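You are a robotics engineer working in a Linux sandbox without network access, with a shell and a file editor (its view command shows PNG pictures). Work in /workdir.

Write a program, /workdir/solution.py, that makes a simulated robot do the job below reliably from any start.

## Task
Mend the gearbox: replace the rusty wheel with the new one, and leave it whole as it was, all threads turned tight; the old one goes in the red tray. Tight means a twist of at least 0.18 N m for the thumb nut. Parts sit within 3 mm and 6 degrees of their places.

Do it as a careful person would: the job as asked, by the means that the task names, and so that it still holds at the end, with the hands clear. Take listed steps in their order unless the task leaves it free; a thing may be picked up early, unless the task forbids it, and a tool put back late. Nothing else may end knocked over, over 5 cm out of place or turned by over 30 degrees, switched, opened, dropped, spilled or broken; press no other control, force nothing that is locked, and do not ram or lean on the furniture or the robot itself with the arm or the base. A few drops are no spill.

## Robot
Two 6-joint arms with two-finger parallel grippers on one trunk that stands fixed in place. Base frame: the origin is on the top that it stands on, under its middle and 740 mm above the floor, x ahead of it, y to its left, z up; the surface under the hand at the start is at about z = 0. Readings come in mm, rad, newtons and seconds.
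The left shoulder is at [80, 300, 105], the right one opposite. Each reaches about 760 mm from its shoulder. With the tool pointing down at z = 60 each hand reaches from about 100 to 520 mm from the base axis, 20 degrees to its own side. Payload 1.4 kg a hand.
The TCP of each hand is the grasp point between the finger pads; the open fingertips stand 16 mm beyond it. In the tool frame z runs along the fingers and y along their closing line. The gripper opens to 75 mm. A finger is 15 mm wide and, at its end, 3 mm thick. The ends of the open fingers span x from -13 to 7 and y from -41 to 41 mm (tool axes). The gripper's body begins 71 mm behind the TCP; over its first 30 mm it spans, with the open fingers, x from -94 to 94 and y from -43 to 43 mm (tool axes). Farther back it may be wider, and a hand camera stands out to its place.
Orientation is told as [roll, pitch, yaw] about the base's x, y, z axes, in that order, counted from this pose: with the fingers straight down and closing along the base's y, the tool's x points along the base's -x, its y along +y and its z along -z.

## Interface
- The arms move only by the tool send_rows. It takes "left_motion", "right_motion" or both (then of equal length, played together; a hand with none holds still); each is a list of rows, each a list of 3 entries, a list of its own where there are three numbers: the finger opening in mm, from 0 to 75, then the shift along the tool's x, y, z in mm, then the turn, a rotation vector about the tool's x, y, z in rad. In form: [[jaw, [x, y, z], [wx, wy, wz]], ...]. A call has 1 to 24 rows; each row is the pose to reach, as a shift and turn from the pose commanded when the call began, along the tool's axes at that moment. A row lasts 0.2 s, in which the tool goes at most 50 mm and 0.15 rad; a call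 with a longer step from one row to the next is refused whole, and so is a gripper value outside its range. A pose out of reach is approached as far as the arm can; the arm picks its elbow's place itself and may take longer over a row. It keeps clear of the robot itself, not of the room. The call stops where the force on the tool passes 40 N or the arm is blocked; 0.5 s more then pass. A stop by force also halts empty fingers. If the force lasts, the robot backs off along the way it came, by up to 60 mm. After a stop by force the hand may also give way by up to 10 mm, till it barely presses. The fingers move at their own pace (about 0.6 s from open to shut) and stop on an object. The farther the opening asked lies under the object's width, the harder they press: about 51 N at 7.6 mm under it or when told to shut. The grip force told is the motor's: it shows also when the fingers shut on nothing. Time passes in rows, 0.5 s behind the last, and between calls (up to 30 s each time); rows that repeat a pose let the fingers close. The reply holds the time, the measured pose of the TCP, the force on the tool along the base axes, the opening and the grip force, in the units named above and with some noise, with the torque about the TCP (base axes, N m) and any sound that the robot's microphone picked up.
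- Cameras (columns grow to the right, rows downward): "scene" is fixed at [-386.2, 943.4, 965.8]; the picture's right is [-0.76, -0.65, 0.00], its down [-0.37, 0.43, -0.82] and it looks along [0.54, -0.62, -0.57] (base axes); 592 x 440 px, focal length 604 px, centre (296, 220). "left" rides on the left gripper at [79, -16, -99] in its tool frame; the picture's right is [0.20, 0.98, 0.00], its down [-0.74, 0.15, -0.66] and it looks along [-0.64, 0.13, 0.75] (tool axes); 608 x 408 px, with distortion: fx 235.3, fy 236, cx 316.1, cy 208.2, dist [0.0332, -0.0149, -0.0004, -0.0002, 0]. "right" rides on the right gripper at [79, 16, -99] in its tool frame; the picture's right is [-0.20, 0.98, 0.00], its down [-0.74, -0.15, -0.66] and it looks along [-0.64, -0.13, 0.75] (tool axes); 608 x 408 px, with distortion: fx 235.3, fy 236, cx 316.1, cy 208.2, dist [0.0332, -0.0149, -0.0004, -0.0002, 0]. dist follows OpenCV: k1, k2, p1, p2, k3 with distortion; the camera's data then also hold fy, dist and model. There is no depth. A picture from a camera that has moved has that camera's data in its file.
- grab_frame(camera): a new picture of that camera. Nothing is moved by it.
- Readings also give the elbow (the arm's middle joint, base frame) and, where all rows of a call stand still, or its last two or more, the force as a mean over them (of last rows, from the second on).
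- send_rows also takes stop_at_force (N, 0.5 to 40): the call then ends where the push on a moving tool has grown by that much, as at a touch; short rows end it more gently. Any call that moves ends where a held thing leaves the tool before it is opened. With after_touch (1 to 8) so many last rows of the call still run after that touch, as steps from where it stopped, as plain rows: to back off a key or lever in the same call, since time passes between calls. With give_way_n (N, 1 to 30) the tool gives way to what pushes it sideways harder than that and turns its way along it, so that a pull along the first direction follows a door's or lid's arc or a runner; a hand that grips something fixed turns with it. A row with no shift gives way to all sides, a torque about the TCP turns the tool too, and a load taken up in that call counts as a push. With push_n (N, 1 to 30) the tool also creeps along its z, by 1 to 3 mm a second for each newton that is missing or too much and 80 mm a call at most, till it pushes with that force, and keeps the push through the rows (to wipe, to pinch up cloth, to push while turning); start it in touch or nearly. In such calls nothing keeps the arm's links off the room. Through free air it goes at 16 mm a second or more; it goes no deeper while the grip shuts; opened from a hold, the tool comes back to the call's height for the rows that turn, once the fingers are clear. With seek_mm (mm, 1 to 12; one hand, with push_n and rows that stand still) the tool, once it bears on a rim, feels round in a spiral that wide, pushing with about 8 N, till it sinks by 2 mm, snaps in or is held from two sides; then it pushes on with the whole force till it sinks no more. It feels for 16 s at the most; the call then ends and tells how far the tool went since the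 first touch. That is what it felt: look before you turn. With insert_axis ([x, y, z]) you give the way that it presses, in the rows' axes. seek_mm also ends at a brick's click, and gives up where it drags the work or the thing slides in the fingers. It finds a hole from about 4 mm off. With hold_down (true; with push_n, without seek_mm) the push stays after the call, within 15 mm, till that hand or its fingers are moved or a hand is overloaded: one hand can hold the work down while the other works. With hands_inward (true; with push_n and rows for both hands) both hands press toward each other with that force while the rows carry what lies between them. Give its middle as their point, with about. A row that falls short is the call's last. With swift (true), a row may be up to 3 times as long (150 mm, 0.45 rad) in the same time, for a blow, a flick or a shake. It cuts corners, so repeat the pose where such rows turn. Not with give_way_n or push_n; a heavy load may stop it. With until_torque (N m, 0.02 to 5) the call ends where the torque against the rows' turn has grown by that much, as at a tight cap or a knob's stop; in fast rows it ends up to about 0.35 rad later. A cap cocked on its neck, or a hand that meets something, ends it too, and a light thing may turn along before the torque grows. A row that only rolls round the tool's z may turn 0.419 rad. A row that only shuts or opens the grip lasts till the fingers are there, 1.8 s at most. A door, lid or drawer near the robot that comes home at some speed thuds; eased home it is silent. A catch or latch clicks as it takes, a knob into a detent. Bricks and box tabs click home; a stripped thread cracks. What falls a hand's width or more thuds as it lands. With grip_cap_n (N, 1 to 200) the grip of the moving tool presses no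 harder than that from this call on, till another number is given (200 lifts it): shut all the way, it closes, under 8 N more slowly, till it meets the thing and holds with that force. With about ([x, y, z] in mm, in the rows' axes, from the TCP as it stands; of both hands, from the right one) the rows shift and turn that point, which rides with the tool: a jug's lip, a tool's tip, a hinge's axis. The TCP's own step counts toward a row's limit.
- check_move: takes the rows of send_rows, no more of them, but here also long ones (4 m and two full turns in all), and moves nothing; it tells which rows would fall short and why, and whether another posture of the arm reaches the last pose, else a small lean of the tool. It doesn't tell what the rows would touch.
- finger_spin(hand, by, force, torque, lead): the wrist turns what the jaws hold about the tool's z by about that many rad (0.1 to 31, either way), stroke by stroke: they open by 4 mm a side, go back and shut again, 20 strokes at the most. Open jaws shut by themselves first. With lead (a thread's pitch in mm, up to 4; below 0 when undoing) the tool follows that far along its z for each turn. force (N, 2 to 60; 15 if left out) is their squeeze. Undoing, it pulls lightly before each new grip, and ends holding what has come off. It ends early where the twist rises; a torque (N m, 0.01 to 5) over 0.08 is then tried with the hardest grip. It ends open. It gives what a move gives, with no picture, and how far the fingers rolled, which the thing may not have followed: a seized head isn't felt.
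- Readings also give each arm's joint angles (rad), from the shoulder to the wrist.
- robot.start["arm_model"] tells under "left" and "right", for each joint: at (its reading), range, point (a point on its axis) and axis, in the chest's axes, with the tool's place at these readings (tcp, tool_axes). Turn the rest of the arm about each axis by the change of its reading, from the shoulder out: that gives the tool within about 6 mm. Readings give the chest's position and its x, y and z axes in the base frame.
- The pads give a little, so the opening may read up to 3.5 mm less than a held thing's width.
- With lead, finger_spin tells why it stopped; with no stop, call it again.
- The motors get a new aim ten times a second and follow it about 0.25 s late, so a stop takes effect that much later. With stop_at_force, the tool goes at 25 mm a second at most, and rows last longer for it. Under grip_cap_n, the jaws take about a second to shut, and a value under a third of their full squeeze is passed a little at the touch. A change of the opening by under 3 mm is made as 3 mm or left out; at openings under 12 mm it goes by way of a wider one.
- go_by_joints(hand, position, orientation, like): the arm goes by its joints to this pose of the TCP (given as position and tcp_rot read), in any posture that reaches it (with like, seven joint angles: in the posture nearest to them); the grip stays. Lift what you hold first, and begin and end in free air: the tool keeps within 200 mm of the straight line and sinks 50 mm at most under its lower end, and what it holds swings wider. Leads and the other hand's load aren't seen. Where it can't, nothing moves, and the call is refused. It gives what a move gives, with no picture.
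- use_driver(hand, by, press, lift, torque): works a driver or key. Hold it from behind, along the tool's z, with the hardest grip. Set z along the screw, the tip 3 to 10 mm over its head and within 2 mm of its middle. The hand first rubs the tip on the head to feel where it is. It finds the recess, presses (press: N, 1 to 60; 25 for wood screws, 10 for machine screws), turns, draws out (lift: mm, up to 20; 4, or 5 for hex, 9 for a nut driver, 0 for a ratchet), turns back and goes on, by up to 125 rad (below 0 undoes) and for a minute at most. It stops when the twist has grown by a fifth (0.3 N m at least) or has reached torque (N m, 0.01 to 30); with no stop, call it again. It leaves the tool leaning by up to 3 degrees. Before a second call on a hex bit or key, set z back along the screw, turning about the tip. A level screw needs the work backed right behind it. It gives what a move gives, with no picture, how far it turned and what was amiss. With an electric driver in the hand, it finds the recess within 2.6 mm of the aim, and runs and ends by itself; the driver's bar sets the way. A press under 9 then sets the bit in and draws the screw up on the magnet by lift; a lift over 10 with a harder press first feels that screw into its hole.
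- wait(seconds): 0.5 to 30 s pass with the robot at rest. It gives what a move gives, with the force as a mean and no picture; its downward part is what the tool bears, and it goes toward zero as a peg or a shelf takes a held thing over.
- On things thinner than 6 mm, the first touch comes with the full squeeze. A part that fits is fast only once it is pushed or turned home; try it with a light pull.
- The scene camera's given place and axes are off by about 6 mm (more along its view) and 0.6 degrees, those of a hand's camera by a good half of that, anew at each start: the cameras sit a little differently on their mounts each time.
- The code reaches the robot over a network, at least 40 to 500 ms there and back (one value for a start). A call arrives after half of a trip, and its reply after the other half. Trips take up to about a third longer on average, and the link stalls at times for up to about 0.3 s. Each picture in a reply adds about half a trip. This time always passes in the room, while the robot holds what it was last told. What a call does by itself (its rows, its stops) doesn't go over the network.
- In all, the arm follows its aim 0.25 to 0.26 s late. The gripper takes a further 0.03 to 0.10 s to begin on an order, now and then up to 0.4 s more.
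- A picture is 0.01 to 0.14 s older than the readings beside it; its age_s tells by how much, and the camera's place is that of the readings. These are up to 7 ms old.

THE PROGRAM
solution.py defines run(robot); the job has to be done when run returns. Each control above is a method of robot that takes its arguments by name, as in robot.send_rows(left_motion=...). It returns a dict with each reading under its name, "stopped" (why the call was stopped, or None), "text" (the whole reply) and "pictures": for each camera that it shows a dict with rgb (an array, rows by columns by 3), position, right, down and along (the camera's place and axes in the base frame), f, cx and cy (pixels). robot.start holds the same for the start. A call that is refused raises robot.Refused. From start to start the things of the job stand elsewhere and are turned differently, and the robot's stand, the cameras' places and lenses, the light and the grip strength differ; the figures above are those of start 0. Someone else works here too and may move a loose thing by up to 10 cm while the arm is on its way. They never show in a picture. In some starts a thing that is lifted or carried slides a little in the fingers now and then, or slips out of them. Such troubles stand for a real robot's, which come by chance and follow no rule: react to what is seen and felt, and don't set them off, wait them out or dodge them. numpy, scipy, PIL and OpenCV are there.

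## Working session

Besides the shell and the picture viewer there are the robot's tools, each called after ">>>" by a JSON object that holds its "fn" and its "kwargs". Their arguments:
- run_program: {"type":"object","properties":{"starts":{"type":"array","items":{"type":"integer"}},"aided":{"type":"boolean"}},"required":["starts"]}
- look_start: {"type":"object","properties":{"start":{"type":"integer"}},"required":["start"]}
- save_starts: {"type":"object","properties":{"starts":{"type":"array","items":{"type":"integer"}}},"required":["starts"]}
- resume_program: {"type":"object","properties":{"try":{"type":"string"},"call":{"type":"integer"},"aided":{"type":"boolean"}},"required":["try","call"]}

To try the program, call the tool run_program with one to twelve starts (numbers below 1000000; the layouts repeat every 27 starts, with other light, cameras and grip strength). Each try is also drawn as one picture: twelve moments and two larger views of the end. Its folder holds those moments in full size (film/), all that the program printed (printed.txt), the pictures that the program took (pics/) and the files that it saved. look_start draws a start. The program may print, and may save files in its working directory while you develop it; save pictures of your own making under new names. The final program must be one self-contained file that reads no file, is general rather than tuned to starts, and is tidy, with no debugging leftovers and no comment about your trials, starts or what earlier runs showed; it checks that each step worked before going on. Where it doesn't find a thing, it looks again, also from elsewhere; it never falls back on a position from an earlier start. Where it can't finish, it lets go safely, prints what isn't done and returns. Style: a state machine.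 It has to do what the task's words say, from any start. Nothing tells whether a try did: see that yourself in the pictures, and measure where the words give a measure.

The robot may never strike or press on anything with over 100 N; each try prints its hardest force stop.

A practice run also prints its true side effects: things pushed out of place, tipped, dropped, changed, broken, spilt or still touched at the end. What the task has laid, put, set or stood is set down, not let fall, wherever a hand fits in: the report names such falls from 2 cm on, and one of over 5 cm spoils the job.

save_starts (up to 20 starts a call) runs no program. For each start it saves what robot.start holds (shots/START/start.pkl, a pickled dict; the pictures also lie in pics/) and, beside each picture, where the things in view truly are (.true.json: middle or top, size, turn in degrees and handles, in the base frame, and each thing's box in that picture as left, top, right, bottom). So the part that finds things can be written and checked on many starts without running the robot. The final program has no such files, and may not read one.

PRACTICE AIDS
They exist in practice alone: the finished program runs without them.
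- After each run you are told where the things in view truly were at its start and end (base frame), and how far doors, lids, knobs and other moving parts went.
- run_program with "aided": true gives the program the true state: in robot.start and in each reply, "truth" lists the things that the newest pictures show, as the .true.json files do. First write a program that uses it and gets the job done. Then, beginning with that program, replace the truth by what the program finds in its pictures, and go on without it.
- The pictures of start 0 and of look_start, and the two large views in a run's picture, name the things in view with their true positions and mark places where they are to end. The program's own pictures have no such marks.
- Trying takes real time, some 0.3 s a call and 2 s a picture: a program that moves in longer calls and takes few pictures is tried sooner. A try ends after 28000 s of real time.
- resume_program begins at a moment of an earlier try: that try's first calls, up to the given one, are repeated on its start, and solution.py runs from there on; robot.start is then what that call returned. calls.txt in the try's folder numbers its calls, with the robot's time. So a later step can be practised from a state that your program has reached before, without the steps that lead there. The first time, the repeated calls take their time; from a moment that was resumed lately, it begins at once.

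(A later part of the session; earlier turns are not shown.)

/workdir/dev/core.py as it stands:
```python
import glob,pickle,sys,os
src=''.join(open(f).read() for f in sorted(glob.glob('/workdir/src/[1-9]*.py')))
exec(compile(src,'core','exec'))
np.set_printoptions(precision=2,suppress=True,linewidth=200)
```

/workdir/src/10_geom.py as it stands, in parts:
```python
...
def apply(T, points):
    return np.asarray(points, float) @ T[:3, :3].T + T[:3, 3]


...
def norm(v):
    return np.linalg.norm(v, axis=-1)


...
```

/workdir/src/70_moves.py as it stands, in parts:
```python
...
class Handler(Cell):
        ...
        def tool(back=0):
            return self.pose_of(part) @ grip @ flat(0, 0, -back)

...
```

```bash
cd /workdir && cat src/70_moves.py
```

```text
# ---------------------------------------------------------------- moving about and handling parts

CRUISE, MARGIN = 52.0, 13.0   # on its way, all of a hand stays this high, and this far from known things
DROOP = 50.0                  # the crank goes this much higher over things, as its arm may swing down in the fingers
LEANS = (0.0, 0.19, -0.19, 0.38, -0.38, 0.55, -0.55)
SPARE = 0.08                  # rad of the joints' ranges, and a like share of other limits, that plans leave unused


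def in_the_open(tool):
    """Is this a place to choose for a hand: off the trunk, the wall on the right and what stands at the back?"""
    return 120 < tool[0, 3] < 390 and -405 < tool[1, 3] < 470 and norm(tool[:2, 3]) > 170


def cost_of(option):
    return option[0]


class Handler(Cell):
    """Looks for parts, picks them up and sets them down."""

    def __init__(self, robot):
        super().__init__(robot)
        self.used_spots, self.reserved, self.missed = [np.zeros(3)], [], []

    def lift_clear(self, hand, pose, body):
        least = CRUISE
        if hand.load is self.crank:
            under = apply(pose @ self.crank.held, self.crank.shape.skin)
            least += DROOP * (~self.table.was_bare(under) & (norm(under[:, :2] - self.box[:2, 3]) > 170)).any()
        pose = raised(pose, max(0.0, least - apply(pose, body)[:, 2].min()))
        while self.clearance(apply(pose, body)) < MARGIN and pose[2, 3] < 170:
            pose = raised(pose, 5)
        return pose

    def travel(self, hand, goal, jaw=None):
        """Brings a hand to a pose, after the other hand has made way."""
        for other in self.hands:
            if other is not hand and other.pose()[1, 3] * other.mirror[1, 1] < 270:
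                self.retire(other)
        self.hop(hand, goal, jaw)

    def route(self, hand, goal, jaw):
        """Aims for the motors that lead straight up, across and straight down; None if one is out of reach."""
        body = hand_points(max(hand.opening, jaw or 0))
        if hand.load:
            body = np.vstack([body, apply(hand.load.held, hand.load.shape.skin)])
        way = [self.lift_clear(hand, pose, body) for pose in hand.way(hand.pose(), goal)]
        heights = np.array([pose[2, 3] for pose in way])
        heights = np.minimum(np.maximum.accumulate(heights), np.maximum.accumulate(heights[::-1])[::-1])
        way = [raised(pose, z - pose[2, 3]) for pose, z in zip(way, heights)]
        with suppress(Trouble):
            return [hand.aim_for(hand.leaned(pose)) for pose in (way[0], *way, way[-1], goal)]

    def hop(self, hand, goal, jaw=None):
        hand.anchor()
        aims = self.route(hand, goal, jaw)
        if aims is None or not hand.glide(*aims, jaw=jaw):
            hand.shunned.append(goal)
            raise Trouble(f"the {hand.side} hand doesn't get to where it should")

    def retire(self, hand):
        side = hand.mirror[1, 1]
        goal = pointing((255, 385 * side, 150), 0.4 * side, 0.1)
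        if norm(gap(hand.pose(), goal)[:3]) > 25:
            self.hop(hand, goal)

    def viewpoint(self, hand, target, roll):
        """A pose from which the target shows ahead of the fingers; None if the hand has none."""
        options = lattice([-0.35, -0.15, 0.0, 0.15, 0.35, 0.55, 0.7], [0.15, 0.3, 0.45, 0.6, 0.7])
        for lean, above in options[np.argsort(abs(options - [0.15, 0.3]) @ [1, 1.6])]:
            tool = pointing((0, 0, 150), hand.chain.bearing(target) + roll, lean)
            camera = tool @ hand.camera
            ray = camera[:3, :3] @ [0, -above, 1]
            tool = shifted(tool, target - camera[:3, 3] - ray * (target[2] - camera[2, 3]) / ray[2])
            if in_the_open(tool) and hand.reaches(tool):
                return tool
        return None

    def nearest_hand(self, point):
        return min(self.hands, key=lambda hand: norm(point[:2] - hand.chain.foot))

    def view(self, hand, target, roll=0.0):
        """Brings a hand to where it sees the target. False if there is no such place."""
        tool = self.viewpoint(hand, target, roll)
        if tool is not None:
            self.travel(hand, tool, None if hand.load else OPEN)
        return tool is not None

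    def overlook(self, hand, outward, radius=205):
        """Brings a hand to where it has a wide view of the table, in a direction turned outward from straight ahead."""
        bearing = outward * hand.mirror[1, 1]
        place = apply(flat(*hand.chain.foot, 0, bearing), (radius, 0, 155))
        self.travel(hand, pointing(place, bearing), None if hand.load else OPEN)

    def locate_box(self, hand):
        for roll in () if self.box is None else (0, 0.5):
            if self.view(hand, apply(self.box, (0, 0, 20)), roll) and self.sight_box(hand):
                return
        for outward, radius in ((-0.95, 205), (-0.65, 250), (-1.1, 290), (-0.8, 330), (-0.35, 205)):
            self.overlook(hand, outward, radius)
            if self.sight_box(hand):
                return
        raise Trouble(f"the {hand.side} hand doesn't find the gearbox")

    def see_box(self, hand):
        """A picture with the gearbox in it, from where the hand is."""
        picture = self.sight_box(hand) or self.sight_box(hand)
        if picture is None:
            self.locate_box(hand)
            raise Trouble("the gearbox was not where it had been")
        return picture

    def glimpse(self, part, place, roll):
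        """Looks at a place. Where the part shows, that is noted as a place to look again."""
        hand = self.nearest_hand(place)
        seen = self.view(hand, place * [1, 1, 0], roll) and self.spot(part, self.look(hand))
        part.lose(part.lying)
        return seen

    def locate(self, part):
        """Looks for a lost part, round where it was and then all over the table, till two views of it agree."""
        if not part.lost:
            return
        last = part.lying
        near = apply(self.box if last is None else last, part.shape.middle) * [1, 1, 0]
        places = lattice([170, 290, 410], np.arange(-450, 451, 150.0), [0])
        places = np.vstack([near, places[np.argsort(norm(places - near))]])
        if (self.find_fallen if part.fallen else self.find_standing)(part, places):
            return part.place(lying=part.lying)
        part.lose(last)
        part.fallen = part is not self.tray and not part.fallen
        raise Trouble(f"the {part.name} is nowhere to be seen")

    def find_standing(self, part, places):
        for count, roll in ((1, 0.0), (1, 0.8), (7, 0.0), (4, -0.8), (99, 0.4)):
            for place in places[:count]:
                if not self.glimpse(part, place, roll):
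                    continue
                for turn in (0.5, -0.5):
                    first = part.lying
                    if self.glimpse(part, first[:3, 3], roll + turn) and norm(gap(first, part.lying)[:3]) < 22:
                        return True
        return False

    def views_round(self, place, turn):
        """Up to three pictures of a place, from different sides."""
        pictures = []
        for hand in sorted(self.hands, key=lambda hand: norm(place[:2] - hand.chain.foot)):
            if hand.pose()[2, 3] < 140:
                with suppress(Trouble):
                    hand.move(hand.leaned(raised(hand.pose(), 145 - hand.pose()[2, 3])))
            for roll in turn + np.array([0.8, 0.0, -0.8, -1.4, 1.4]):
                if len(pictures) < 3 and self.view(hand, place * [1, 1, 0] + 20 * UP, roll):
                    pictures.append(self.look_about(hand))
        return pictures

    def find_fallen(self, part, places):
        for place in places:
            before = None
            for turn in (0.0, 0.4, -0.4):
                pictures = self.views_round(place, turn)
                if len(pictures) < 2:
                    continue
                pose, share = Rummage(pictures, part.shape, part.hues, self.things(part), place, self.table).best()
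                if share < 0.3:
                    break
                middle = apply(pose, part.shape.middle)
                again = before is not None and norm(gap(before, pose)[:3]) < 8
                if again or (share > 0.45 and norm((middle - place)[:2]) < 70):
                    part.lying = pose
                    return True
                place, before = middle, pose
        return False

    # -------- picking up

    def awkwardness(self, hand, tool):
        """The arm's strain, and at the gearbox how far the camera is from its best side."""
        at_box = norm(tool[:2, 3] - self.box[:2, 3]) < 90
        return hand.strain(tool) + at_box * 0.25 * wrap(heading_of(tool) - yaw_of(self.box) - np.pi / 2) ** 2

    def can_work(self, hand, part, tool, spare=0.0):
        """Can the hand hold the part at this pose, open its fingers there and rise?"""
        fingers = np.vstack([hand_points(part.width), hand_points(part.jaw)])
        reached = hand.reaches(tool, spare) and hand.reaches(raised(tool, 24), spare)
        return reached and self.clearance(apply(tool, fingers), part) > 0.5 + 15 * spare

    def tightness(self, hand, part, tool):
        """The cost of working at a pose with little or nothing to spare; infinite where it can't be done."""
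        if not self.can_work(hand, part, tool, -SPARE):
            return np.inf
        return 0.0 if self.can_work(hand, part, tool, SPARE) else 1.5 if self.can_work(hand, part, tool) else 6.0

    def grips(self, part, hands, leans=LEANS):
        """Cost, hand and tool pose in the part's frame of the ways to take a part, the easiest first."""
        pose, options = self.pose_of(part), []
        for hand, heading, lean in product(hands, part.headings, leans):
            grip = raised(part.grip(heading, lean), 6 * abs(lean))   # leaning fingers dip a corner
            tool = pose @ grip
            if hand.radius(tool) < 560:
                misses = sum(norm(gap(tool, T) * [1, 1, 1, 0, 0, 50]) < 25 for T in self.missed)
                options.append((self.awkwardness(hand, tool) + 2 * abs(lean) + 0.7 * misses, hand, grip))
        return sorted(options, key=cost_of)

    def choose_grip(self, part, goals, leans=LEANS):
        """The easiest hand and grip that serve for one of the goals too; else for none."""
        pose, best = self.pose_of(part), (np.inf, None, None)
        for cost, hand, grip in self.grips(part, self.hands, leans):
            if cost < best[0] and (cost := cost + self.tightness(hand, part, pose @ grip)) < best[0]:
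                cost += self.best_goal(hand, part, grip, goals)[0] if goals else 0
                best = min(best, (cost, hand, grip), key=cost_of)
        if best[1] is None:
            raise Trouble(f"no hand can take the {part.name}")
        return best[1:]

    def rescue_grip(self, part):
        """The hand and grip that can stand a fallen part most nearly upright; in a nook, the fingertips."""
        fingers, options = np.vstack([hand_points(part.width + 5), hand_points(part.jaw)]), []
        for piece, heading, lean in product(range(len(part.pinches)), ALL_ROUND, np.arange(-45, 45) * 0.07):
            deep = part.lying @ part.grip(heading, lean, piece)
            for rise in (0, 3.5, 7, 10) if deep[2, 2] < -0.55 else ():
                tool = raised(deep, rise)
                points, grip = apply(tool, fingers), inverse(part.lying) @ tool
                if points[:, 2].min() > 0 and (room := self.clearance(points)) > 0.5:
                    stance = part.stance(grip)
                    cost = 8 * part.askew(stance) + apply(stance, part.shape.middle)[2] / 5 + 3 * abs(lean)
                    cost += 3 * abs(tool[2, 1]) + piece + 1.5 * max(0, 4.5 - room) + (rise / 5) ** 2
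                    options += [(cost + hand.strain(tool), hand, grip) for hand in self.hands]
                    break
        for _, hand, grip in sorted(options, key=cost_of):
            tool, start = part.lying @ grip, part.lying @ grip @ flat(0, 0, -45)
            if self.can_work(hand, part, tool) and hand.reaches(start):
                return hand, grip
        part.lose(part.lying)
        raise Trouble(f"no hand can take the {part.name} as it lies")

    def best_goal(self, hand, part, grip, goals):
        """Cost and pose of the easiest goal for a part in this grip; None in place of it if none can be reached."""
        options = sorted(((self.awkwardness(hand, goal @ grip), goal) for goal in goals
                          if hand.radius(goal @ grip) < 560), key=cost_of)
        options = [(cost + self.tightness(hand, part, goal @ grip), goal) for cost, goal in options[:4]]
        return min([(12.0, None), *options], key=cost_of)

    def close_in(self, hand, part, grip):
        """Brings the open fingers round a part, with a look at each stage. False if it has moved or is in the way."""
        def tool(back=0):
            return self.pose_of(part) @ grip @ flat(0, 0, -back)

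        for back in (45, 22, 0, 0):
            before = tool()
            if back == 45:
                self.travel(hand, tool(back), part.jaw)
            elif norm(gap(hand.pose(), tool(back))[:3]) > 3:
                hand.move(tool(back), pace=12)
            if back < 45:
                hand.settle(tool(back), *((1.5, 3.0, 0.03) if back else ()))
            if part.mounted is not None:
                self.see_box(hand)
            elif not self.follow(part, hand):
                part.lose(part.lying)
                return False
            change, miss = gap(before, tool()), norm(gap(hand.pose(), tool())[:3])
            if norm(change[:2]) > 6 + back / 4 or abs(change[5]) > 0.3 or (back == 0 and miss > 9):
                return False
            if back == 0 and miss < 1.3:
                return True
        return hand.settle(tool(), 1.5, 2.0, 0.04)

    def reach_for(self, part, goals=None, leans=LEANS):
        for _ in range(5):
            self.locate(part)
            hand, grip = self.rescue_grip(part) if part.fallen else self.choose_grip(part, goals, leans)
            if self.close_in(hand, part, grip):
                return hand
            self.missed.append(self.pose_of(part) @ grip)
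            if part.fallen:
                hand.shunned.append(part.lying @ grip)
                part.lose(part.lying)
                hand.move(hand.leaned(hand.pose() @ flat(0, 0, -25)), pace=12)
        raise Trouble(f"the fingers don't get round the {part.name}")

    def squeeze(self, hand, part):
        hand.grip(0)
        if not -4.2 < hand.opening - part.width < (4.5 if part.fallen else 2.8):
            if part.mounted is None:
                part.lose(part.lying)
            raise Trouble(f"the fingers have missed the {part.name}")

    def take(self, hand, part):
        """From now on the part goes with the hand, whose pads have centred it."""
        held = inverse(hand.pose()) @ self.pose_of(part)
        pinch, axis = min(apply(held, part.pinches), key=norm), held[:3, 2]
        held = turned(held, np.cross(axis, unit(axis * [1, 0, 1])), pinch)
        part.place(hand=hand, held=shifted(held, [0, -pinch[1], 0]))

    def draw_up(self, part, height):
        """Lifts a held part till its underside is at a height, easing it where it sticks."""
        hand, stuck = part.hand, 0
        while (left := height - self.pose_of(part)[2, 3]) > 1:
            hand.shift(UP * min(left + 2, 20 - hand.lead()), pace=4)
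            if hand.lead() > 14:
                stuck += 1
                hand.wiggle(1.5 * stuck, 0.01 * stuck)
            if stuck > 3 or hand.stopped:
                return False
        return True

    def pick(self, part, goals=None):
        hand, mounted = self.reach_for(part, goals), part.mounted
        self.squeeze(hand, part)
        self.take(hand, part)
        part.held = self.fit_held(part, hand.look(), part.held, doubt=2.5)[0]
        if mounted is None:
            self.draw_up(part, self.pose_of(part)[2, 3] + (25 if part.fallen else 12))
        elif not self.draw_up(part, part.entry + 6):
            hand.shift(UP * -hand.lead())
            part.place(mounted=mounted)
            raise Trouble(f"the {part.name} doesn't come up")

    def fetch(self, part, goals):
        """Gets the part into a hand that can put it at one of the goals, by way of the table if need be."""
        for _ in range(3):
            if not part.hand:
                self.pick(part, goals())
            goal = self.best_goal(part.hand, part, inverse(part.held), goals())[1]
            if goal is not None:
                return goal
            self.park(part, self.nearest_hand(goals()[0][:3, 3]))
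        raise Trouble(f"no hand gets the {part.name} to its place")

    # -------- setting down

    def footprint(self, part, grip):
        """Points of the part's frame that need bare table under them, to set it down in this grip."""
        stance, fingers = part.stance(grip), apply(grip, hand_points(part.jaw))
        points = np.vstack([part.shape.skin, fingers[apply(stance, fingers)[:, 2] < 35]])
        return points[np.unique((apply(stance, points)[:, :2] / 10).round(), axis=0, return_index=True)[1]]

    def free_space(self):
        """A function that tells how far points are from all of the table that is taken, reserved or unknown."""
        pieces = [apply(pose, np.vstack(rings)) for shape, pose in self.things() for rings in shape.hulls]
        return self.table.gauge(pieces + self.reserved)

    def parking_spot(self, part, hand, grip, taker):
        """Cost and pose on bare table, within easy reach of the part's hand and of the hand that is to take it next."""
        outline, room_at = self.footprint(part, grip), self.free_space()
        spots = self.table.points[::3, ::3].reshape(-1, 3)
        spots = spots[(room_at(spots) > 15) & (abs(norm(spots[:, :2] - hand.chain.foot) - 320) < 150)]
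        costs = norm(spots - self.box[:3, 3]) / 500 + 2.0 * (norm(spots[:, None] - self.used_spots).min(1) < 50)
        costs += np.maximum(0, norm(spots[:, :2] - taker.chain.foot) - 350) / 40
        options, rest = [], part.stance(grip)
        on_edge = part.askew(rest) > 0.7   # it will be taken from the far side next, so the wrist leans sideways
        for yaw in ALL_ROUND:
            stance = flat(0, 0, 0, yaw) @ rest
            rooms = room_at(spots[:, None] + apply(stance, outline)).min(1, initial=99)
            for spot, cost, room in zip(spots, costs, rooms):
                pose = shifted(stance, spot)
                if room > 9 and in_the_open(tool := pose @ grip) and abs(roll := hand.roll(tool)) < 2.1:
                    cost += hand.strain(tool) + max(0, 50 - room) / 20 + max(0, 20 - room) / 3
                    cost += 2 * (abs(roll) > 1.6) + 2 * (hand.radius(tool) < 205) + 4 * on_edge * abs(np.cos(roll))
                    options.append((cost, pose))
        for cost, pose in sorted(options, key=cost_of)[:1500]:
            if self.can_work(hand, part, pose @ grip, SPARE / 2):
                return cost, pose
        return np.inf, None

    def berths(self, part):
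        """The best pose on the table for a part yet to be taken, with its patch; the other hand's too, if as good."""
        options = []
        for hand in self.hands:
            for effort, _, grip in self.grips(part, [hand]):
                if hand.reaches(self.pose_of(part) @ grip, SPARE):
                    cost, pose = self.parking_spot(part, hand, grip, hand)
                    options += [] if pose is None else [(effort + cost, pose, self.footprint(part, grip))]
                    break
        options.sort(key=cost_of)
        return [(pose, apply(pose, outline)) for cost, pose, outline in options if cost < options[0][0] + 1]

    def park(self, part, taker=None):
        hand = part.hand
        for attempt in range(8):
            pose = self.parking_spot(part, hand, inverse(part.held), taker or hand)[1]
            if pose is None:
                self.reserved = self.reserved if attempt < 2 else []
                self.overlook(hand, (0.3, -0.3, -0.8, -1.1)[attempt % 4], 205 if attempt < 4 else 280)
                self.look(hand)
                continue
            self.used_spots.append(pose[:3, 3])
            self.travel(hand, raised(pose, CRUISE) @ inverse(part.held))
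            self.look(hand)
            free = self.free_space()(apply(pose, self.footprint(part, inverse(part.held)))).min() > 4
            if free and self.set_down(part, pose):
                return
            hand.shunned.append(pose @ inverse(part.held))
        raise Trouble(f"there is no room for the {part.name}")

    def touch_down(self, hand, steps):
        """Lowers a hand by steps till it bears on something. False if it never does."""
        for step in steps:
            before = hand.pose()[2, 3]
            hand.shift(-UP * step, pace=3)
            if before - hand.pose()[2, 3] < 1.2 and hand.lead() < -4:
                return True
        return False

    def set_down(self, part, pose):
        """Lowers a part from above a pose till it stands, and lets go. False if something is in the way."""
        hand = part.hand
        if not hand.move(raised(pose, 7) @ inverse(part.held), pace=12):
            return False
        hand.settle(raised(pose, 7) @ inverse(part.held), 2.0, 4.0, 0.02, 2)
        if not self.touch_down(hand, (7, 4, 4, 4, 4)):
            raise Trouble(f"the {part.name} finds nothing to stand on")
        if self.pose_of(part)[2, 3] - pose[2, 3] > 7:
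            return False
        lying = self.pose_of(part)
        self.let_go(part, lying=raised(lying, pose[2, 3] - lying[2, 3]))
        if part.fallen or not self.spot(part, self.look(hand)):
            part.lose(part.lying)
        return True

    def let_go(self, part, **place):
        hand = part.hand
        hand.shift(UP * max(0.0, -2.5 - hand.lead()), rest=0)
        part.place(**place)
        hand.grip(part.jaw)
        hand.shift(UP * 30, pace=12)
```

```bash
cd /workdir && ls runs/043_start4; grep -n "^ *75[4-9]\|^ *76[0-5]" runs/043_start4/calls.txt | cut -c1-400; cat dev/plays.py; cat runs/043_start4/printed.txt | tail -20
```

```text
calls.txt
film
film.png
log.txt
look_0718.pkl
look_0730.pkl
look_0732.pkl
look_0734.pkl
look_0740.pkl
look_0742.pkl
look_0748.pkl
look_0750.pkl
look_0752.pkl
look_0762.pkl
look_0766.pkl
look_0775.pkl
look_0777.pkl
look_0779.pkl
look_0781.pkl
look_0783.pkl
look_0786.pkl
look_0788.pkl
look_0793.pkl
look_0797.pkl
look_0816.pkl
look_0819.pkl
look_0821.pkl
look_0823.pkl
look_0825.pkl
look_0827.pkl
look_0829.pkl
look_0830.pkl
look_0831.pkl
look_0832.pkl
look_0833.pkl
pics
plays.pkl
printed.txt
solution.py
state_0779.pkl
state_0816.pkl
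754:754 1474.1 s send_rows
755:755 1479.8 s send_rows
756:756 1480.8 s go_by_joints
757:757 1482.3 s send_rows
758:758 1483.3 s go_by_joints
759:759 1484.7 s send_rows
760:760 1485.7 s go_by_joints
761:761 1487.7 s send_rows
762:762 1487.8 s grab_frame
763:763 1489.5 s send_rows
764:764 1490.5 s go_by_joints
765:765 1492.9 s send_rows
exec(open('/workdir/dev/core.py').read())
def plays(d):
    f=open(f'/workdir/runs/{d}/plays.pkl','rb'); out=[]
    while True:
        try: out.append(pickle.load(f))
        except EOFError: return out
def ps(T): return f'{T[:3,3].round(1)} hd {heading_of(T):.2f} z-axis {T[:3,2].round(2)}'
if __name__=='__main__' and len(sys.argv)>2:
    a,b=map(int,sys.argv[2].split('-'))
    for p in plays(sys.argv[1]):
        if a<=p['n']<=b: print(p['n'],p['side'][0],p['rows'],'read',ps(p['read']),'lead',(p['aim']-p['read'])[:3,3].round(1),'true',p['pose'][:3,3].round(1),'F',p['F'],p['jaw'],'/'.join(w for w in p['where'] if w not in 'w play glide'),*([p['q'].round(2)] if len(sys.argv)>3 else []))
[736] Trouble with 'put the crank back': the right hand doesn't get to where it should.
[755] Trouble with 'put the crank back': the right hand doesn't get to where it should.
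[757] Trouble with 'put the crank back': the right hand doesn't get to where it should.
[759] Trouble with 'put the crank back': the right hand doesn't get to where it should.
[835] The gearbox is mended.
[835] END 1629.0
```

View /workdir/start0/pics/000_scene.png

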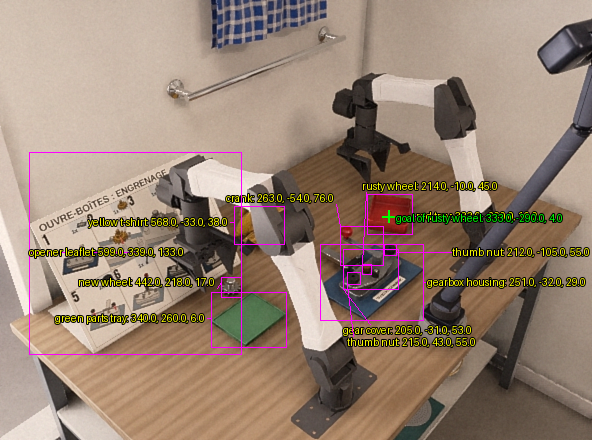

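```bash
cd /workdir && OMP_NUM_THREADS=1 python3 dev/plays.py 043_start4 754-772 q | cut -c1-260; grep -n "in_the_open" src/*.py
```

```text
754 r 4 read [  96.9 -131.4   55.6] hd -0.37 z-axis [ 0.3  -0.11 -0.95] lead [0.1 2.  2.6] true [ 102.6 -136.9   52.5] F [0.2, -0.4, -1.9] 28.8 pick/draw_up/shift [ 1.42 -0.33  2.36  1.19  1.89  1.8 ]
755 r 26 read [ 271.6 -374.1   96.9] hd -1.73 z-axis [ 0.24  0.71 -0.66] lead [0. 0. 0.] true [ 263.4 -374.    90.5] F [1.3, -0.6, -0.4] 28.8 park/travel/hop [-0.92  0.3   2.01  1.4   0.9   0.61]
757 r 7 read [ 288.6 -370.8   94.2] hd -1.60 z-axis [ 0.15  0.76 -0.64] lead [0. 0. 0.] true [ 280.4 -371.6   87.8] F [1.4, -1.7, -1.1] 28.8 park/travel/hop [-0.83  0.41  1.89  1.46  0.9   0.55]
759 r 8 read [ 294.  -373.    93.7] hd -1.62 z-axis [ 0.16  0.75 -0.64] lead [0. 0. 0.] true [ 285.6 -373.8   87.1] F [1.4, -2.1, -0.9] 28.8 park/travel/hop [-0.83  0.42  1.88  1.45  0.9   0.58]
761 r 7 read [ 267.9 -372.    92.7] hd -1.48 z-axis [ 0.09  0.77 -0.63] lead [-2.3 -1.4 -1.1] true [ 259.4 -372.9   87. ] F [0.7, 2.9, 1.5] 28.8 park/travel/hop [-0.85  0.43  1.89  1.51  0.96  0.4 ]
763 r 5 read [ 265.2 -371.4   62.4] hd -1.49 z-axis [ 0.08  0.78 -0.62] lead [0. 0. 0.] true [ 256.3 -371.8   57.1] F [-0.2, -0.2, -0.4] 28.8 park/set_down/move [-0.86  0.5   1.94  1.41  0.97  0.4 ]
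765 r 9 read [ 282.3 -363.2   90.2] hd -1.75 z-axis [ 0.28  0.74 -0.62] lead [1.5 0.3 2.8] true [ 274.3 -362.8   83.4] F [1.5, -1.1, -0.5] 28.8 park/travel/hop [-0.89  0.32  2.06  1.33  0.82  0.63]
767 r 5 read [ 282.8 -363.8   46.8] hd -1.74 z-axis [ 0.28  0.73 -0.62] lead [1.4 0.3 1. ] true [ 274.3 -363.    40.2] F [-0.7, 0.3, 1.7] 28.8 park/set_down/move [-0.89  0.41  2.12  1.16  0.82  0.63]
768 r 4 read [ 283.4 -364.3   46.5] hd -1.75 z-axis [ 0.28  0.73 -0.62] lead [ 0.8  0.7 -5.8] true [ 275.  -363.4   39.9] F [-0.3, 0.5, 6.3] 28.8 set_down/touch_down/shift [-0.89  0.41  2.12  1.16  0.82  0.64]
769 r 1 read [ 283.6 -364.1   46.8] hd -1.75 z-axis [ 0.28  0.73 -0.62] lead [ 0.6  0.5 -2.8] true [ 275.2 -363.2   40.2] F [1.1, -1.8, 3.1] 28.8 set_down/let_go/shift [-0.89  0.41  2.12  1.16  0.82  0.64]
770 r 2 read [ 285.9 -365.    48.1] hd -1.75 z-axis [ 0.3   0.73 -0.62] lead [-1.7  1.4 -4.1] true [ 277.5 -364.1   41.3] F [0.3, 0.8, 2.6] 34.7 park/set_down/let_go/grip [-0.89  0.41  2.12  1.15  0.81  0.64]
771 r 4 read [ 284.3 -362.5   71.7] hd -1.76 z-axis [ 0.29  0.73 -0.61] lead [-0.4 -0.7  2.5] true [ 276.2 -361.9   65. ] F [1.3, -1.2, -1.5] 34.7 set_down/let_go/shift [-0.89  0.35  2.1   1.25  0.81  0.64]
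772 r 4 read [ 283.  -361.3  150.1] hd -1.69 z-axis [ 0.37  0.71 -0.6 ] lead [ 0.  -0.4  2.5] true [ 276.  -361.7  142.4] F [0.2, 0.1, -0.7] 34.7 locate/find_fallen/views_round/move [-0.9   0.17  1.99  1.49  0.75  0.56]
src/70_moves.py:9:def in_the_open(tool):
src/70_moves.py:75:            if in_the_open(tool) and hand.reaches(tool):
src/70_moves.py:358:                if room > 9 and in_the_open(tool := pose @ grip) and abs(roll := hand.roll(tool)) < 2.1:
```

```bash
cd /workdir && cat src/90_job.py; cat src/80_fit.py
```

```text
# ---------------------------------------------------------------- the job

class Step(Enum):
    SURVEY = "find the gearbox, the new wheel and the red tray"
    CRANK_OFF = "take off the crank"
    NUTS_OFF = "take off the thumb nuts"
    COVER_OFF = "take off the cover"
    OLD_WHEEL_OUT = "put the rusty wheel in the red tray"
    NEW_WHEEL_IN = "put in the new wheel"
    COVER_ON = "put the cover back"
    NUTS_ON = "turn the thumb nuts on tight"
    CRANK_ON = "put the crank back"
    INSPECT = "look the work over"
    DONE = "done"


class Job(Fitter):
    """One method for each step. Each can be begun again after trouble, and returns the step that follows."""

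    def __init__(self, robot):
        super().__init__(robot)
        self.tight = set()

    def survey(self):
        hints = {part: [(part.lying, 0.0)] for part in (self.tray, self.new) if part.lost}
        for hand in self.hands:
            if not hand.calibrated:
                if not hand.find_camera():
                    self.retire(hand)
                    hand.find_camera()
                self.locate_box(hand)
            self.locate_box(hand)
            for outward, radius in ((-0.75, 205), (-0.2, 260), (0.35, 205)):
                self.overlook(hand, outward, radius)
                picture = self.look(hand)
                for part, seen in hints.items():
                    if best_fit(seen)[1] < 0.8:
                        merit = self.spot(part, picture)
                        seen.append((part.lying, merit))
                        part.lose(best_fit(seen)[0])
        self.locate(self.tray)
        self.locate(self.new)
        return Step.CRANK_OFF

    def put_aside(self, part):
        if part.mounted is not None:
            self.pick(part, [pose for pose, _ in self.berths(part)])
        if part.hand:
            self.park(part)
        if part.lost:
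            self.locate(part)

    def crank_off(self):
        self.reserved = []
        self.reserved = [patch for _, patch in self.berths(self.cover)[:1]]
        self.put_aside(self.crank)
        return Step.NUTS_OFF

    def nuts_off(self):
        for nut in self.nuts:
            if nut.mounted is not None:
                self.unscrew(nut)
            self.put_aside(nut)
        return Step.COVER_OFF

    def cover_off(self):
        self.reserved = []
        self.put_aside(self.cover)
        return Step.OLD_WHEEL_OUT

    def in_tray(self, part):
        if part.lying is None or part.lost or self.tray.lost:
            return False
        return (abs(apply(inverse(self.tray.lying) @ part.lying, part.shape.middle)) < (55, 40, 28)).all()

    def old_wheel_out(self):
        old, tray = self.old, self.tray
        for _ in range(4):
            self.locate(tray)
            self.locate(old)
            if self.in_tray(old):
                return Step.NEW_WHEEL_IN
            goal = self.fetch(old, lambda: old.alike(flat(*tray.lying[:2, 3], 4)))
            self.travel(old.hand, raised(goal, CRUISE) @ inverse(old.held))
            if not self.spot(tray, self.look(old.hand)):
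                tray.lose(tray.lying)
            elif norm(gap(goal, tray.lying)[:2]) < 12:
                self.set_down(old, goal)
        raise Trouble("the rusty wheel is not in the tray")

    def brass_turn(self, hand):
        """By how much the brass wheel is turned from how it stood."""
        brass = self.brass
        guesses = [brass.mounted @ flat(0, 0, 0, k * TOOTH / 4) for k in (0, 1, -1, 2)]
        pose, share = self.fit_mounted(brass, self.see_box(hand), guesses, [0.2, 0.2, 0.2, 0.002, 0.002, 0.2])
        if share > 0.25:
            brass.mounted = brass.seat @ flat(0, 0, 0, wrap(yaw_of(pose) - yaw_of(brass.seat), TOOTH))
        return yaw_of(brass.mounted) - yaw_of(brass.seat)

    def mount(self, part, seat):
        self.insert(part, seat, seat[2, 3])
        hand = part.hand
        self.let_go(part, mounted=seat)
        self.check_seat(part, hand)
        return hand

    def new_wheel_in(self):
        new = self.new
        seat = self.seat_for(new, new.seat)
        self.travel(new.hand, self.box @ raised(seat, 48) @ inverse(new.held))
        hand = self.mount(new, seat @ flat(0, 0, 0, -self.brass_turn(new.hand)))
        self.brass_turn(hand)
        return Step.COVER_ON

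    def cover_on(self):
        self.mount(self.cover, self.seat_for(self.cover, self.cover.seat))
        return Step.NUTS_ON

    def nuts_on(self):
        for nut in self.nuts:
            if nut in self.tight:
                continue
            if nut.mounted is not None:
                self.unscrew(nut)
            start = self.seat_for(nut, raised(nut.seat, THREAD_START - nut.seat[2, 3]))
            self.insert(nut, start, THREAD_START)
            hand = nut.hand
            nut.place(mounted=start)
            self.screw_down(hand, nut)
            self.check_seat(nut, hand)
            self.tight.add(nut)
        return Step.CRANK_ON

    def crank_on(self):
        crank = self.crank
        turn = yaw_of(self.brass.mounted) - yaw_of(self.brass.seat)
        seat = self.seat_for(crank, crank.seat @ flat(0, 0, 0, turn))
        self.insert(crank, seat, seat[2, 3])
        self.snap_home(crank)
        hand = crank.hand
        hand.glide(turned(hand.aim, -turn * UP, hand.aim[:3, 3]))
        self.let_go(crank, mounted=crank.seat)
        self.check_seat(crank, hand)
        return Step.INSPECT

    def inspect(self):
        for part in (self.tray, self.old):
            if not part.hand:
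                part.lose(part.lying)
        self.old_wheel_out()
        hand = self.nearest_hand(self.box[:3, 3])
        self.locate_box(hand)
        for part in (self.crank, *self.nuts, self.cover):
            self.check_seat(part, hand)
        return Step.DONE

    def is_settled(self, part):
        """May a fallen part stay where it is: on its own pin, upright and free, or as scrap in the tray?"""
        pose = inverse(self.box) @ part.lying
        off = gap(min(part.alike(part.seat), key=lambda T: norm(gap(T, pose)[3:])), pose)
        if norm(off[:2]) < 2.5 and norm(off[3:5]) < 0.2 and abs(off[5]) < 0.4 and pose[2, 3] < part.entry - 1:
            part.place(mounted=flat(*part.seat[:2, 3], max(pose[2, 3], part.seat[2, 3]), yaw_of(pose)))
            part.fallen = False
        elif part.askew(pose) < 0.15 and pose[2, 3] < 12:
            part.fallen = self.clearance(apply(part.lying, part.shape.skin), part) < 12
        return not part.fallen or (part is self.old and self.in_tray(part))

    def retrieve(self, part):
        """Stands a fallen part on the table. One that lies far from upright is turned in several goes."""
        for _ in range(6):
            if not part.hand:
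                self.locate(part)
                if self.is_settled(part):
                    return
                self.pick(part)
            self.park(part)
        raise Trouble(f"the {part.name} doesn't stay upright")

    def unclench(self):
        """Frees every hand that carries nothing from what it may be gripping."""
        for hand in self.hands:
            if not hand.load and hand.jaw == 0:
                hand.grip(min(OPEN, hand.opening + 14))

    def withdraw(self):
        """Sets down what is held, on bare table or else right where it is, and takes the hands out of the way."""
        for hand in self.hands:
            try:
                self.unclench()
                with suppress(Trouble):
                    if hand.load:
                        self.park(hand.load)
                if hand.load and self.touch_down(hand, [5] * 40):
                    self.let_go(hand.load, lying=self.pose_of(hand.load))
                self.retire(hand)
            except FAULTS as trouble:
                print(f"The {hand.side} hand is not clear: {trouble}.")

    def work(self, step):
        failures = Counter()
        while step is not Step.DONE and failures[step] < 6:
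            try:
                self.unclench()
                for part in self.parts:
                    if part.fallen:
                        self.retrieve(part)
                step = getattr(self, step.name.lower())()
            except FAULTS as trouble:
                failures[step] += 1
                print(f"Trouble with '{step.value}': {trouble}.")
        self.withdraw()
        left = list(Step)[list(Step).index(step):-1]
        print("Not done: " + "; ".join(s.value for s in left) + "." if left else "The gearbox is mended.")


def run(robot):
    Job(robot).work(Step.SURVEY)
# ---------------------------------------------------------------- fitting parts

THREAD_START = 54.2   # height of a nut's underside where its thread takes
PRESS = 6.0           # how far under a part the motors aim to seat it
TIGHT = 0.45          # N m as the motors tell it, which includes their friction


class Fitter(Handler):
    """Puts parts on their pins and works the thumb nuts."""

    def height_of(self, part):
        return self.pose_of(part)[2, 3]

    def line_up(self, part, seat, height):
        """Holds the part over its seat, by looks at both."""
        hand = part.hand

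        def tool():
            return self.box @ raised(seat, height - seat[2, 3]) @ inverse(part.held)

        hand.move(tool(), pace=10)
        for _ in range(5):
            hand.settle(tool(), 0.35, 0.9, 0.006 if part is self.cover else 0.014)
            self.see_box(hand)
            error = gap(hand.pose(), tool())
            if norm(error[:2]) < 0.5 and abs(error[5]) < (0.007 if part is self.cover else 0.03):
                return
            if norm(error[:2]) > 8:
                raise Trouble("the gearbox has moved")

    def sink(self, part, floor):
        """Lowers a part till it stops, and wiggles it where it stops above the floor. True if it gets there."""
        hand, wiggles = part.hand, [4.0, 3.2, 2.4]
        for _ in range(24):
            before = self.height_of(part)
            hand.shift(-UP * np.clip(PRESS + hand.lead() + np.clip(before - floor, 0, 2), 0, 5), pace=2.5)
            if before - self.height_of(part) > 0.4 or hand.lead() > 1 - PRESS:
                continue
            if self.height_of(part) < floor + min(3.0, (part.entry - floor) / 2):
                return True
            if not wiggles:
                break
            hand.wiggle(wiggles.pop(), 0.015 if part is self.cover else 0.06)
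        return False

    def back_out(self, part, why):
        """Puts a part down on the table, so that the next try begins with a new grip."""
        self.park(part)
        raise Trouble(f"the {part.name} {why}")

    def insert(self, part, seat, floor):
        """Brings a held part down on its pin or pins."""
        hand = part.hand
        self.travel(hand, self.box @ raised(seat, 76 - seat[2, 3]) @ inverse(part.held))
        self.see_box(hand)
        for _ in range(3):
            self.line_up(part, seat, part.entry + 2.5)
            if self.sink(part, floor):
                return
            self.draw_up(part, part.entry + 5)
        self.back_out(part, "doesn't go on")

    def snap_home(self, part):
        """Pushes a push fit harder and harder till it snaps home, and eases off."""
        hand, home = part.hand, False
        while not (home or hand.stopped) and hand.reading("force")[2] < 32 and hand.lead() > -70:
            hand.shift(-UP * 4, pace=2)
            home = self.link.heard("snap")
        hand.shift(UP * (-2.5 - hand.lead()), pace=10)
        if not home:
            self.draw_up(part, part.entry + 5)
            self.back_out(part, "doesn't snap home")

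    def seat_for(self, part, seat):
        """Fetches a part for a seat, and returns that seat turned as suits the hand."""
        goal = self.fetch(part, lambda: part.alike(self.box @ seat))
        return inverse(self.box) @ goal

    def sits(self, part, picture):
        """Does the picture show the part in its seat?"""
        guesses = [raised(part.mounted, z) for z in (0, 3)]
        pose, share = self.fit_mounted(part, picture, guesses, [0.4, 0.4, 3, 0.01, 0.01, 0.05])
        return share > 0.28 and abs(pose[2, 3] - part.seat[2, 3]) < 2.2

    def check_seat(self, part, hand):
        for roll in (0.0, 0.7, -0.7, None):
            picture = self.sight_box(hand)
            if picture and self.sits(part, picture):
                return
            if roll is not None:
                self.view(hand, self.pose_of(part)[:3, 3], roll)
        raise Trouble(f"the {part.name} doesn't sit in its place")

    # -------- thumb nuts

    def axis_of(self, nut):
        return apply(self.box @ nut.mounted, nut.pinches[0] + PAD * UP)

    def heading_in(self, hand, low, high):
        middle = (low + high) / 2
        return middle + wrap(heading_of(hand.pose()) - middle)

    def regrip(self, hand, nut, start, end):
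        hand.grip(nut.jaw - 2)
        if not hand.twirl(self.axis_of(nut), start, end):
            raise Trouble("the hand was stopped beside a thumb nut")
        self.squeeze(hand, nut)

    def tug(self, hand):
        """Pulls lightly. Returns how far the hand has risen; 0, and goes back, if it is held."""
        aim, before = hand.aim, hand.pose()[2, 3]
        hand.shift(UP * (8.5 - hand.lead()), pace=4)
        if hand.pose()[2, 3] - before > 2.5:
            return hand.pose()[2, 3] - before
        hand.glide(aim)
        return 0.0

    def unscrew(self, nut):
        """Turns a nut till a light pull takes it off its stud."""
        hand = self.reach_for(nut, leans=(0.0,))
        low, high = hand.roll_span(self.axis_of(nut))
        heading, rise = self.heading_in(hand, low, high), (high - low) / (2 * np.pi) * THREAD
        for _ in range(18):
            self.regrip(hand, nut, heading, low)
            step = min(rise, THREAD_START - nut.mounted[2, 3])
            near_tip = nut.mounted[2, 3] + step > THREAD_START - 0.7   # there it may cock and turn the gearbox along
            ran = hand.twirl(self.axis_of(nut), low, high, step, **({"until_torque": 0.26} if near_tip else {}))
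            if not (ran or near_tip):
                raise Trouble("a thumb nut doesn't turn")
            nut.mounted, heading = raised(nut.mounted, step), high if ran else self.heading_in(hand, low, high)
            if near_tip:
                aim, lifted = hand.aim, self.tug(hand)
                if lifted:
                    nut.mounted = raised(nut.mounted, lifted)
                    self.take(hand, nut)
                    if self.draw_up(nut, nut.entry + 6):
                        return
                    nut.place(mounted=raised(nut.seat, THREAD_START - nut.seat[2, 3]))
                    hand.glide(aim)
        raise Trouble("a thumb nut doesn't come off")

    def twist(self, hand):
        return hand.reading("moment")[2]

    def tighten(self, hand, nut, heading):
        """Small turns till the twist is enough. Returns the new heading and the greatest twist."""
        most = 0.0
        for count in range(12):
            hand.twirl(self.axis_of(nut), heading, heading - 0.06)
            heading, most = heading - 0.06, max(most, self.twist(hand))
            if most > TIGHT or (count > 3 and most < 0.17):
                break
        return heading, most

    def screw_down(self, hand, nut):
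        """Turns a gripped nut down its stud till it is tight, and lets go of it."""
        low, high = hand.roll_span(self.axis_of(nut))
        heading, slips = self.heading_in(hand, low, high), 0
        for _ in range(22):
            if heading - low < 1.0 or tilt_of(hand.pose()) > 0.07:
                self.regrip(hand, nut, heading, high)
                heading = high
            step = min((heading - low) / (2 * np.pi) * THREAD, nut.mounted[2, 3] - nut.seat[2, 3])
            press = 3.5 if nut.mounted[2, 3] > THREAD_START - 1.2 else 1.0
            ran = hand.twirl(self.axis_of(nut) - UP * press, heading, low, -step, until_torque=0.26)
            nut.mounted, heading = raised(nut.mounted, -step), self.heading_in(hand, low, high)
            if hand.opening < nut.width - 5:
                raise Trouble("the fingers have come off a thumb nut")
            if not ran or self.twist(hand) > 0.25:
                if heading - low < 0.8 or slips:
                    self.regrip(hand, nut, heading, low + 2)
                    heading = low + 2
                heading, twist = self.tighten(hand, nut, heading)
                slips += twist > 0.75 * TIGHT
                if twist > TIGHT or slips > 2:
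                    hand.grip(nut.jaw)
                    hand.shift(UP * 30, pace=12)
                    return
        raise Trouble("a thumb nut doesn't get tight")
```

```bash
cd /workdir && python3 - <<'E'
p='src/70_moves.py'
s=open(p).read()
old='''    return 120 < tool[0, 3] < 390 and -405 < tool[1, 3] < 470 and norm(tool[:2, 3]) > 170
'''
new='''    tip, wrist = apply(tool, np.array([[0, 0, 0], [0, 0, -200]]))
    return 120 < tip[0] < 390 and -405 < tip[1] < 470 and wrist[1] > -450 and norm(tip[:2]) > 170
'''
assert s.count(old)==1
open(p,'w').write(s.replace(old,new))
E
grep -n "def apply" -A4 src/10_geom.py; cat dev/mk.sh; ls dev; cat src/[1-9]*.py > solution.py; python3 -c "import solution"; (time OMP_NUM_THREADS=1 python3 dev/plan.py sim all 0 101) 2>&1 | tail -62 | cut -c1-170
```

```text
49:def apply(T, points):
50-    return np.asarray(points, float) @ T[:3, :3].T + T[:3, 3]
51-
52-
53-def shifted(T, shift):
#!/bin/sh
cd /workdir; cat src/[1-9]*.py dev/dbg.py $1 > solution.py; python3 -m py_compile solution.py
an1.py
ba0.py
ba1.pkl
ba1.py
core.py
crop.py
dbg.py
dlab.py
drops.py
e1.py
e2.py
e3.py
e4.py
e5.py
ed.py
fing.pkl
fing.py
fing2.py
geo.py
grid.py
hoptest.py
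kin.py
lab.py
lg.sh
lib0.py
lib1.py
looks.py
m3.py
map.py
mid.py
mk.sh
mkheld.py
model1.py
ov.py
plan.py
plays.py
pm.py
rep.py
resc.py
resc2.py
rum.py
rum1.py
rum2.py
selfcol.py
sight.py
slip.py
survey_only.py
swing.py
tbox.py
theld.py
tints.py
tip.py
tipper.py
true_drops.pkl
truthheld.py
vis.py
x1.py
x2.py
x3.py
x4.py
x5.py
0 s0 3s ok cra:r(1.6) thu:l(0.8) thu:r(1.2) cov:l(1.1) rus:r | new:l cov:l thu:l thu:r cra:r
1 s0 3s ok cra:r(1.0) thu:l(0.6) thu:r(0.6) cov:l(1.0) rus:r | new:l cov:l thu:l thu:r cra:r
2 s0 5s ok cra:l(1.0) thu:l(1.0) thu:r(0.4) cov:l(1.0) rus:r | new:l cov:l thu:l thu:r cra:l
3 s0 3s ok cra:l(0.8) thu:l(1.5) thu:r(0.9) cov:l(1.1) rus:r | new:l cov:l thu:l thu:r cra:l
4 s0 3s ok cra:l(1.6) thu:l(2.1) thu:r(0.6) cov:l(1.6) rus:r | new:l cov:l thu:l thu:r cra:l
5 s0 4s ok cra:r(1.1) thu:l(0.6) thu:r(1.4) cov:l(1.0) rus:r | new:l cov:l thu:l thu:r cra:r
6 s0 4s ok cra:r(1.2) thu:l(1.4) thu:r(0.5) cov:l(1.0) rus:r | new:l cov:l thu:l thu:r cra:r
7 s0 3s ok cra:r(2.6) thu:r(2.0) thu:r(2.8) cov:l(1.0) rus:r | new:l cov:l thu:r thu:r cra:r
8 s0 3s ok cra:r(1.6) thu:l(1.3) thu:r(0.9) cov:l(0.9) rus:r | new:l cov:l thu:l thu:r cra:r
9 s0 3s ok cra:r(1.0) thu:l(0.5) thu:r(1.2) cov:l(1.0) rus:r | new:l cov:l thu:l thu:r cra:r
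10 s0 3s ok cra:r(2.8) thu:l(0.6) thu:r(1.8) cov:l(1.0) rus:r | new:l cov:l thu:l thu:r cra:r
11 s0 7s ok cra:r(1.1) thu:r(0.8) thu:r(1.6) cov:r(0.9) rus:r | new:l/0.4 cov:r thu:r thu:r cra:r
12 s0 4s ok cra:r(1.1) thu:l(0.7) thu:r(1.1) cov:l(1.1) rus:r | new:l cov:l thu:l thu:r cra:r
13 s0 4s ok cra:r(1.8) thu:r(1.1) thu:r(1.9) cov:r(1.7) rus:r | new:r cov:r thu:r thu:r cra:r
14 s0 4s ok cra:r(1.2) thu:l(0.7) thu:r(0.5) cov:l(0.9) rus:r | new:l cov:l thu:l thu:r cra:r
15 s0 4s ok cra:l(1.9) thu:l(1.7) thu:r(0.5) cov:l(1.0) rus:r | new:l cov:l thu:l thu:r cra:l
16 s0 3s ok cra:r(1.3) thu:l(1.2) thu:r(1.8) cov:r(2.0) rus:r | new:l cov:r thu:l thu:r cra:r
17 s0 4s ok cra:r(1.9) thu:l(0.9) thu:r(0.7) cov:l(1.1) rus:r | new:l cov:l thu:l thu:r cra:r
18 s0 4s ok cra:r(1.9) thu:l(1.0) thu:r(1.8) cov:r(1.0) rus:r | new:l cov:r thu:l thu:r cra:r
19 s0 5s ok cra:r(1.3) thu:l(0.5) thu:r(2.0) cov:l(1.2) rus:r | new:lt cov:l thu:l thu:r cra:r
20 s0 5s ok cra:r(2.3) thu:r(3.0) thu:r(3.1) cov:r(0.8) rus:r | new:l cov:r thu:l thu:r cra:r
21 s0 3s ok cra:l(1.5) thu:l(1.1) thu:r(0.9) cov:l(1.5) rus:r | new:l cov:l thu:l thu:r cra:l
22 s0 3s ok cra:r(1.5) thu:l(0.7) thu:r(1.0) cov:l(1.0) rus:r | new:l cov:l thu:l thu:r cra:r
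23 s0 4s ok cra:r(2.4) thu:r(1.6) thu:r(2.3) cov:r(1.0) rus:r | new:l cov:r thu:r thu:r cra:r
24 s0 3s ok cra:r(2.4) thu:l(0.5) thu:r(2.8) cov:r(1.8) rus:r | new:l cov:r thu:l thu:r cra:r
25 s0 3s ok cra:r(2.2) thu:r(1.5) thu:r(2.1) cov:l(0.8) rus:r | new:l cov:l thu:r thu:r cra:r
26 s0 3s ok cra:r(1.2) thu:l(1.1) thu:r(1.1) cov:l(1.0) rus:r | new:l cov:l thu:l thu:r cra:r
0 s101 3s ok cra:r(1.7) thu:l(1.2) thu:r(1.6) cov:l(1.1) rus:r | new:l cov:l thu:l thu:r cra:r
1 s101 3s ok cra:r(0.8) thu:l(0.4) thu:r(0.5) cov:l(1.0) rus:r | new:l cov:l thu:l thu:r cra:r
2 s101 4s ok cra:l(1.0) thu:l(1.0) thu:r(0.4) cov:l(1.0) rus:r | new:l cov:l thu:l thu:r cra:l
3 s101 4s ok cra:l(0.9) thu:l(1.7) thu:r(0.6) cov:l(1.0) rus:r | new:l cov:l thu:l thu:r cra:l
4 s101 3s ok cra:l(1.1) thu:l(1.9) thu:r(0.9) cov:l(1.0) rus:r | new:l cov:l thu:l thu:r cra:l
5 s101 3s ok cra:r(1.0) thu:l(0.5) thu:r(2.0) cov:l(1.1) rus:r | new:l cov:l thu:l thu:r cra:r
6 s101 3s ok cra:r(1.2) thu:l(1.2) thu:r(1.9) cov:l(1.1) rus:r | new:l cov:l thu:l thu:r cra:r
7 s101 3s ok cra:r(2.2) thu:r(2.3) thu:r(1.9) cov:l(1.1) rus:r | new:l cov:l thu:r thu:r cra:r
8 s101 3s ok cra:r(0.9) thu:l(1.3) thu:r(0.7) cov:l(0.9) rus:r | new:l cov:l thu:l thu:r cra:r
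9 s101 3s ok cra:r(1.4) thu:l(0.5) thu:r(0.8) cov:l(1.2) rus:r | new:l cov:l thu:l thu:r cra:r
10 s101 4s ok cra:r(2.0) thu:l(1.0) thu:r(1.9) cov:l(0.8) rus:r | new:l/0.4 cov:l thu:l thu:r cra:r
11 s101 6s ok cra:r(1.0) thu:r(1.0) thu:r(1.8) cov:r(1.1) rus:r | new:l/0.4 cov:r thu:r thu:r cra:r
12 s101 4s ok cra:r(0.8) thu:l(0.8) thu:r(1.6) cov:l(1.2) rus:r | new:lt cov:l thu:l thu:r cra:r
13 s101 3s ok cra:r(3.4) thu:r(1.8) thu:r(3.0) cov:r(2.0) rus:r | new:r cov:r thu:r thu:r cra:r
14 s101 6s ok cra:r(0.9) thu:l(0.8) thu:r(0.8) cov:l(0.9) rus:r | new:l cov:l thu:l thu:r cra:r
15 s101 6s ok cra:l(1.7) thu:l(1.7) thu:r(0.5) cov:l(1.0) rus:r | new:l cov:l thu:l thu:r cra:l
16 s101 3s ok cra:r(1.0) thu:l(1.1) thu:r(0.9) cov:l(0.9) rus:r | new:l cov:l thu:l thu:r cra:r
17 s101 3s ok cra:r(2.1) thu:l(0.7) thu:r(1.5) cov:l(1.0) rus:r | new:l cov:l thu:l thu:r cra:r
18 s101 4s ok cra:r(1.5) thu:l(1.0) thu:r(1.7) cov:r(0.7) rus:r | new:l cov:r thu:l thu:r cra:r
19 s101 4s ok cra:r(1.9) thu:l(1.0) thu:r(1.5) cov:l(0.9) rus:r | new:l/0.6 cov:l thu:l thu:r cra:r
20 s101 4s ok cra:r(1.3) thu:r(2.9) thu:r(2.9) cov:r(1.8) rus:r | new:l cov:r thu:r thu:r cra:r
21 s101 4s ok cra:l(1.5) thu:l(1.6) thu:r(0.9) cov:r(0.6) rus:r | new:l cov:r thu:l thu:r cra:l
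22 s101 3s ok cra:r(1.2) thu:l(0.9) thu:r(1.5) cov:l(0.9) rus:r | new:l cov:l thu:l thu:r cra:r
23 s101 4s ok cra:r(2.4) thu:r(2.5) thu:r(2.8) cov:r(0.8) rus:r | new:l cov:r thu:r thu:r cra:r
24 s101 3s ok cra:r(2.5) thu:l(1.1) thu:r(1.2) cov:l(1.1) rus:r | new:l cov:l thu:l thu:r cra:r
25 s101 3s ok cra:r(1.6) thu:r(1.6) thu:r(4.1) cov:l(0.8) rus:r | new:l cov:l thu:r thu:r cra:r
26 s101 3s ok cra:r(0.9) thu:l(1.2) thu:r(1.0) cov:l(1.0) rus:r | new:lt cov:l thu:l thu:r cra:r

real	1m49.579s
user	3m30.020s
sys	0m1.891s
```

```bash
cd /workdir && cat src/[1-9]*.py > solution.py && cp solution.py bak/solution_044.py && rm -rf bak/src_044 && cp -r src bak/src_044 && md5sum solution.py && grep -n "open(\|pickle\|truth" solution.py
```

```text
8bcfbed38616f0402b6d5eff063330f2  solution.py
1295:def in_the_open(tool):
1362:            if in_the_open(tool) and hand.reaches(tool):
1645:                if room > 9 and in_the_open(tool := pose @ grip) and abs(roll := hand.roll(tool)) < 2.1:
```

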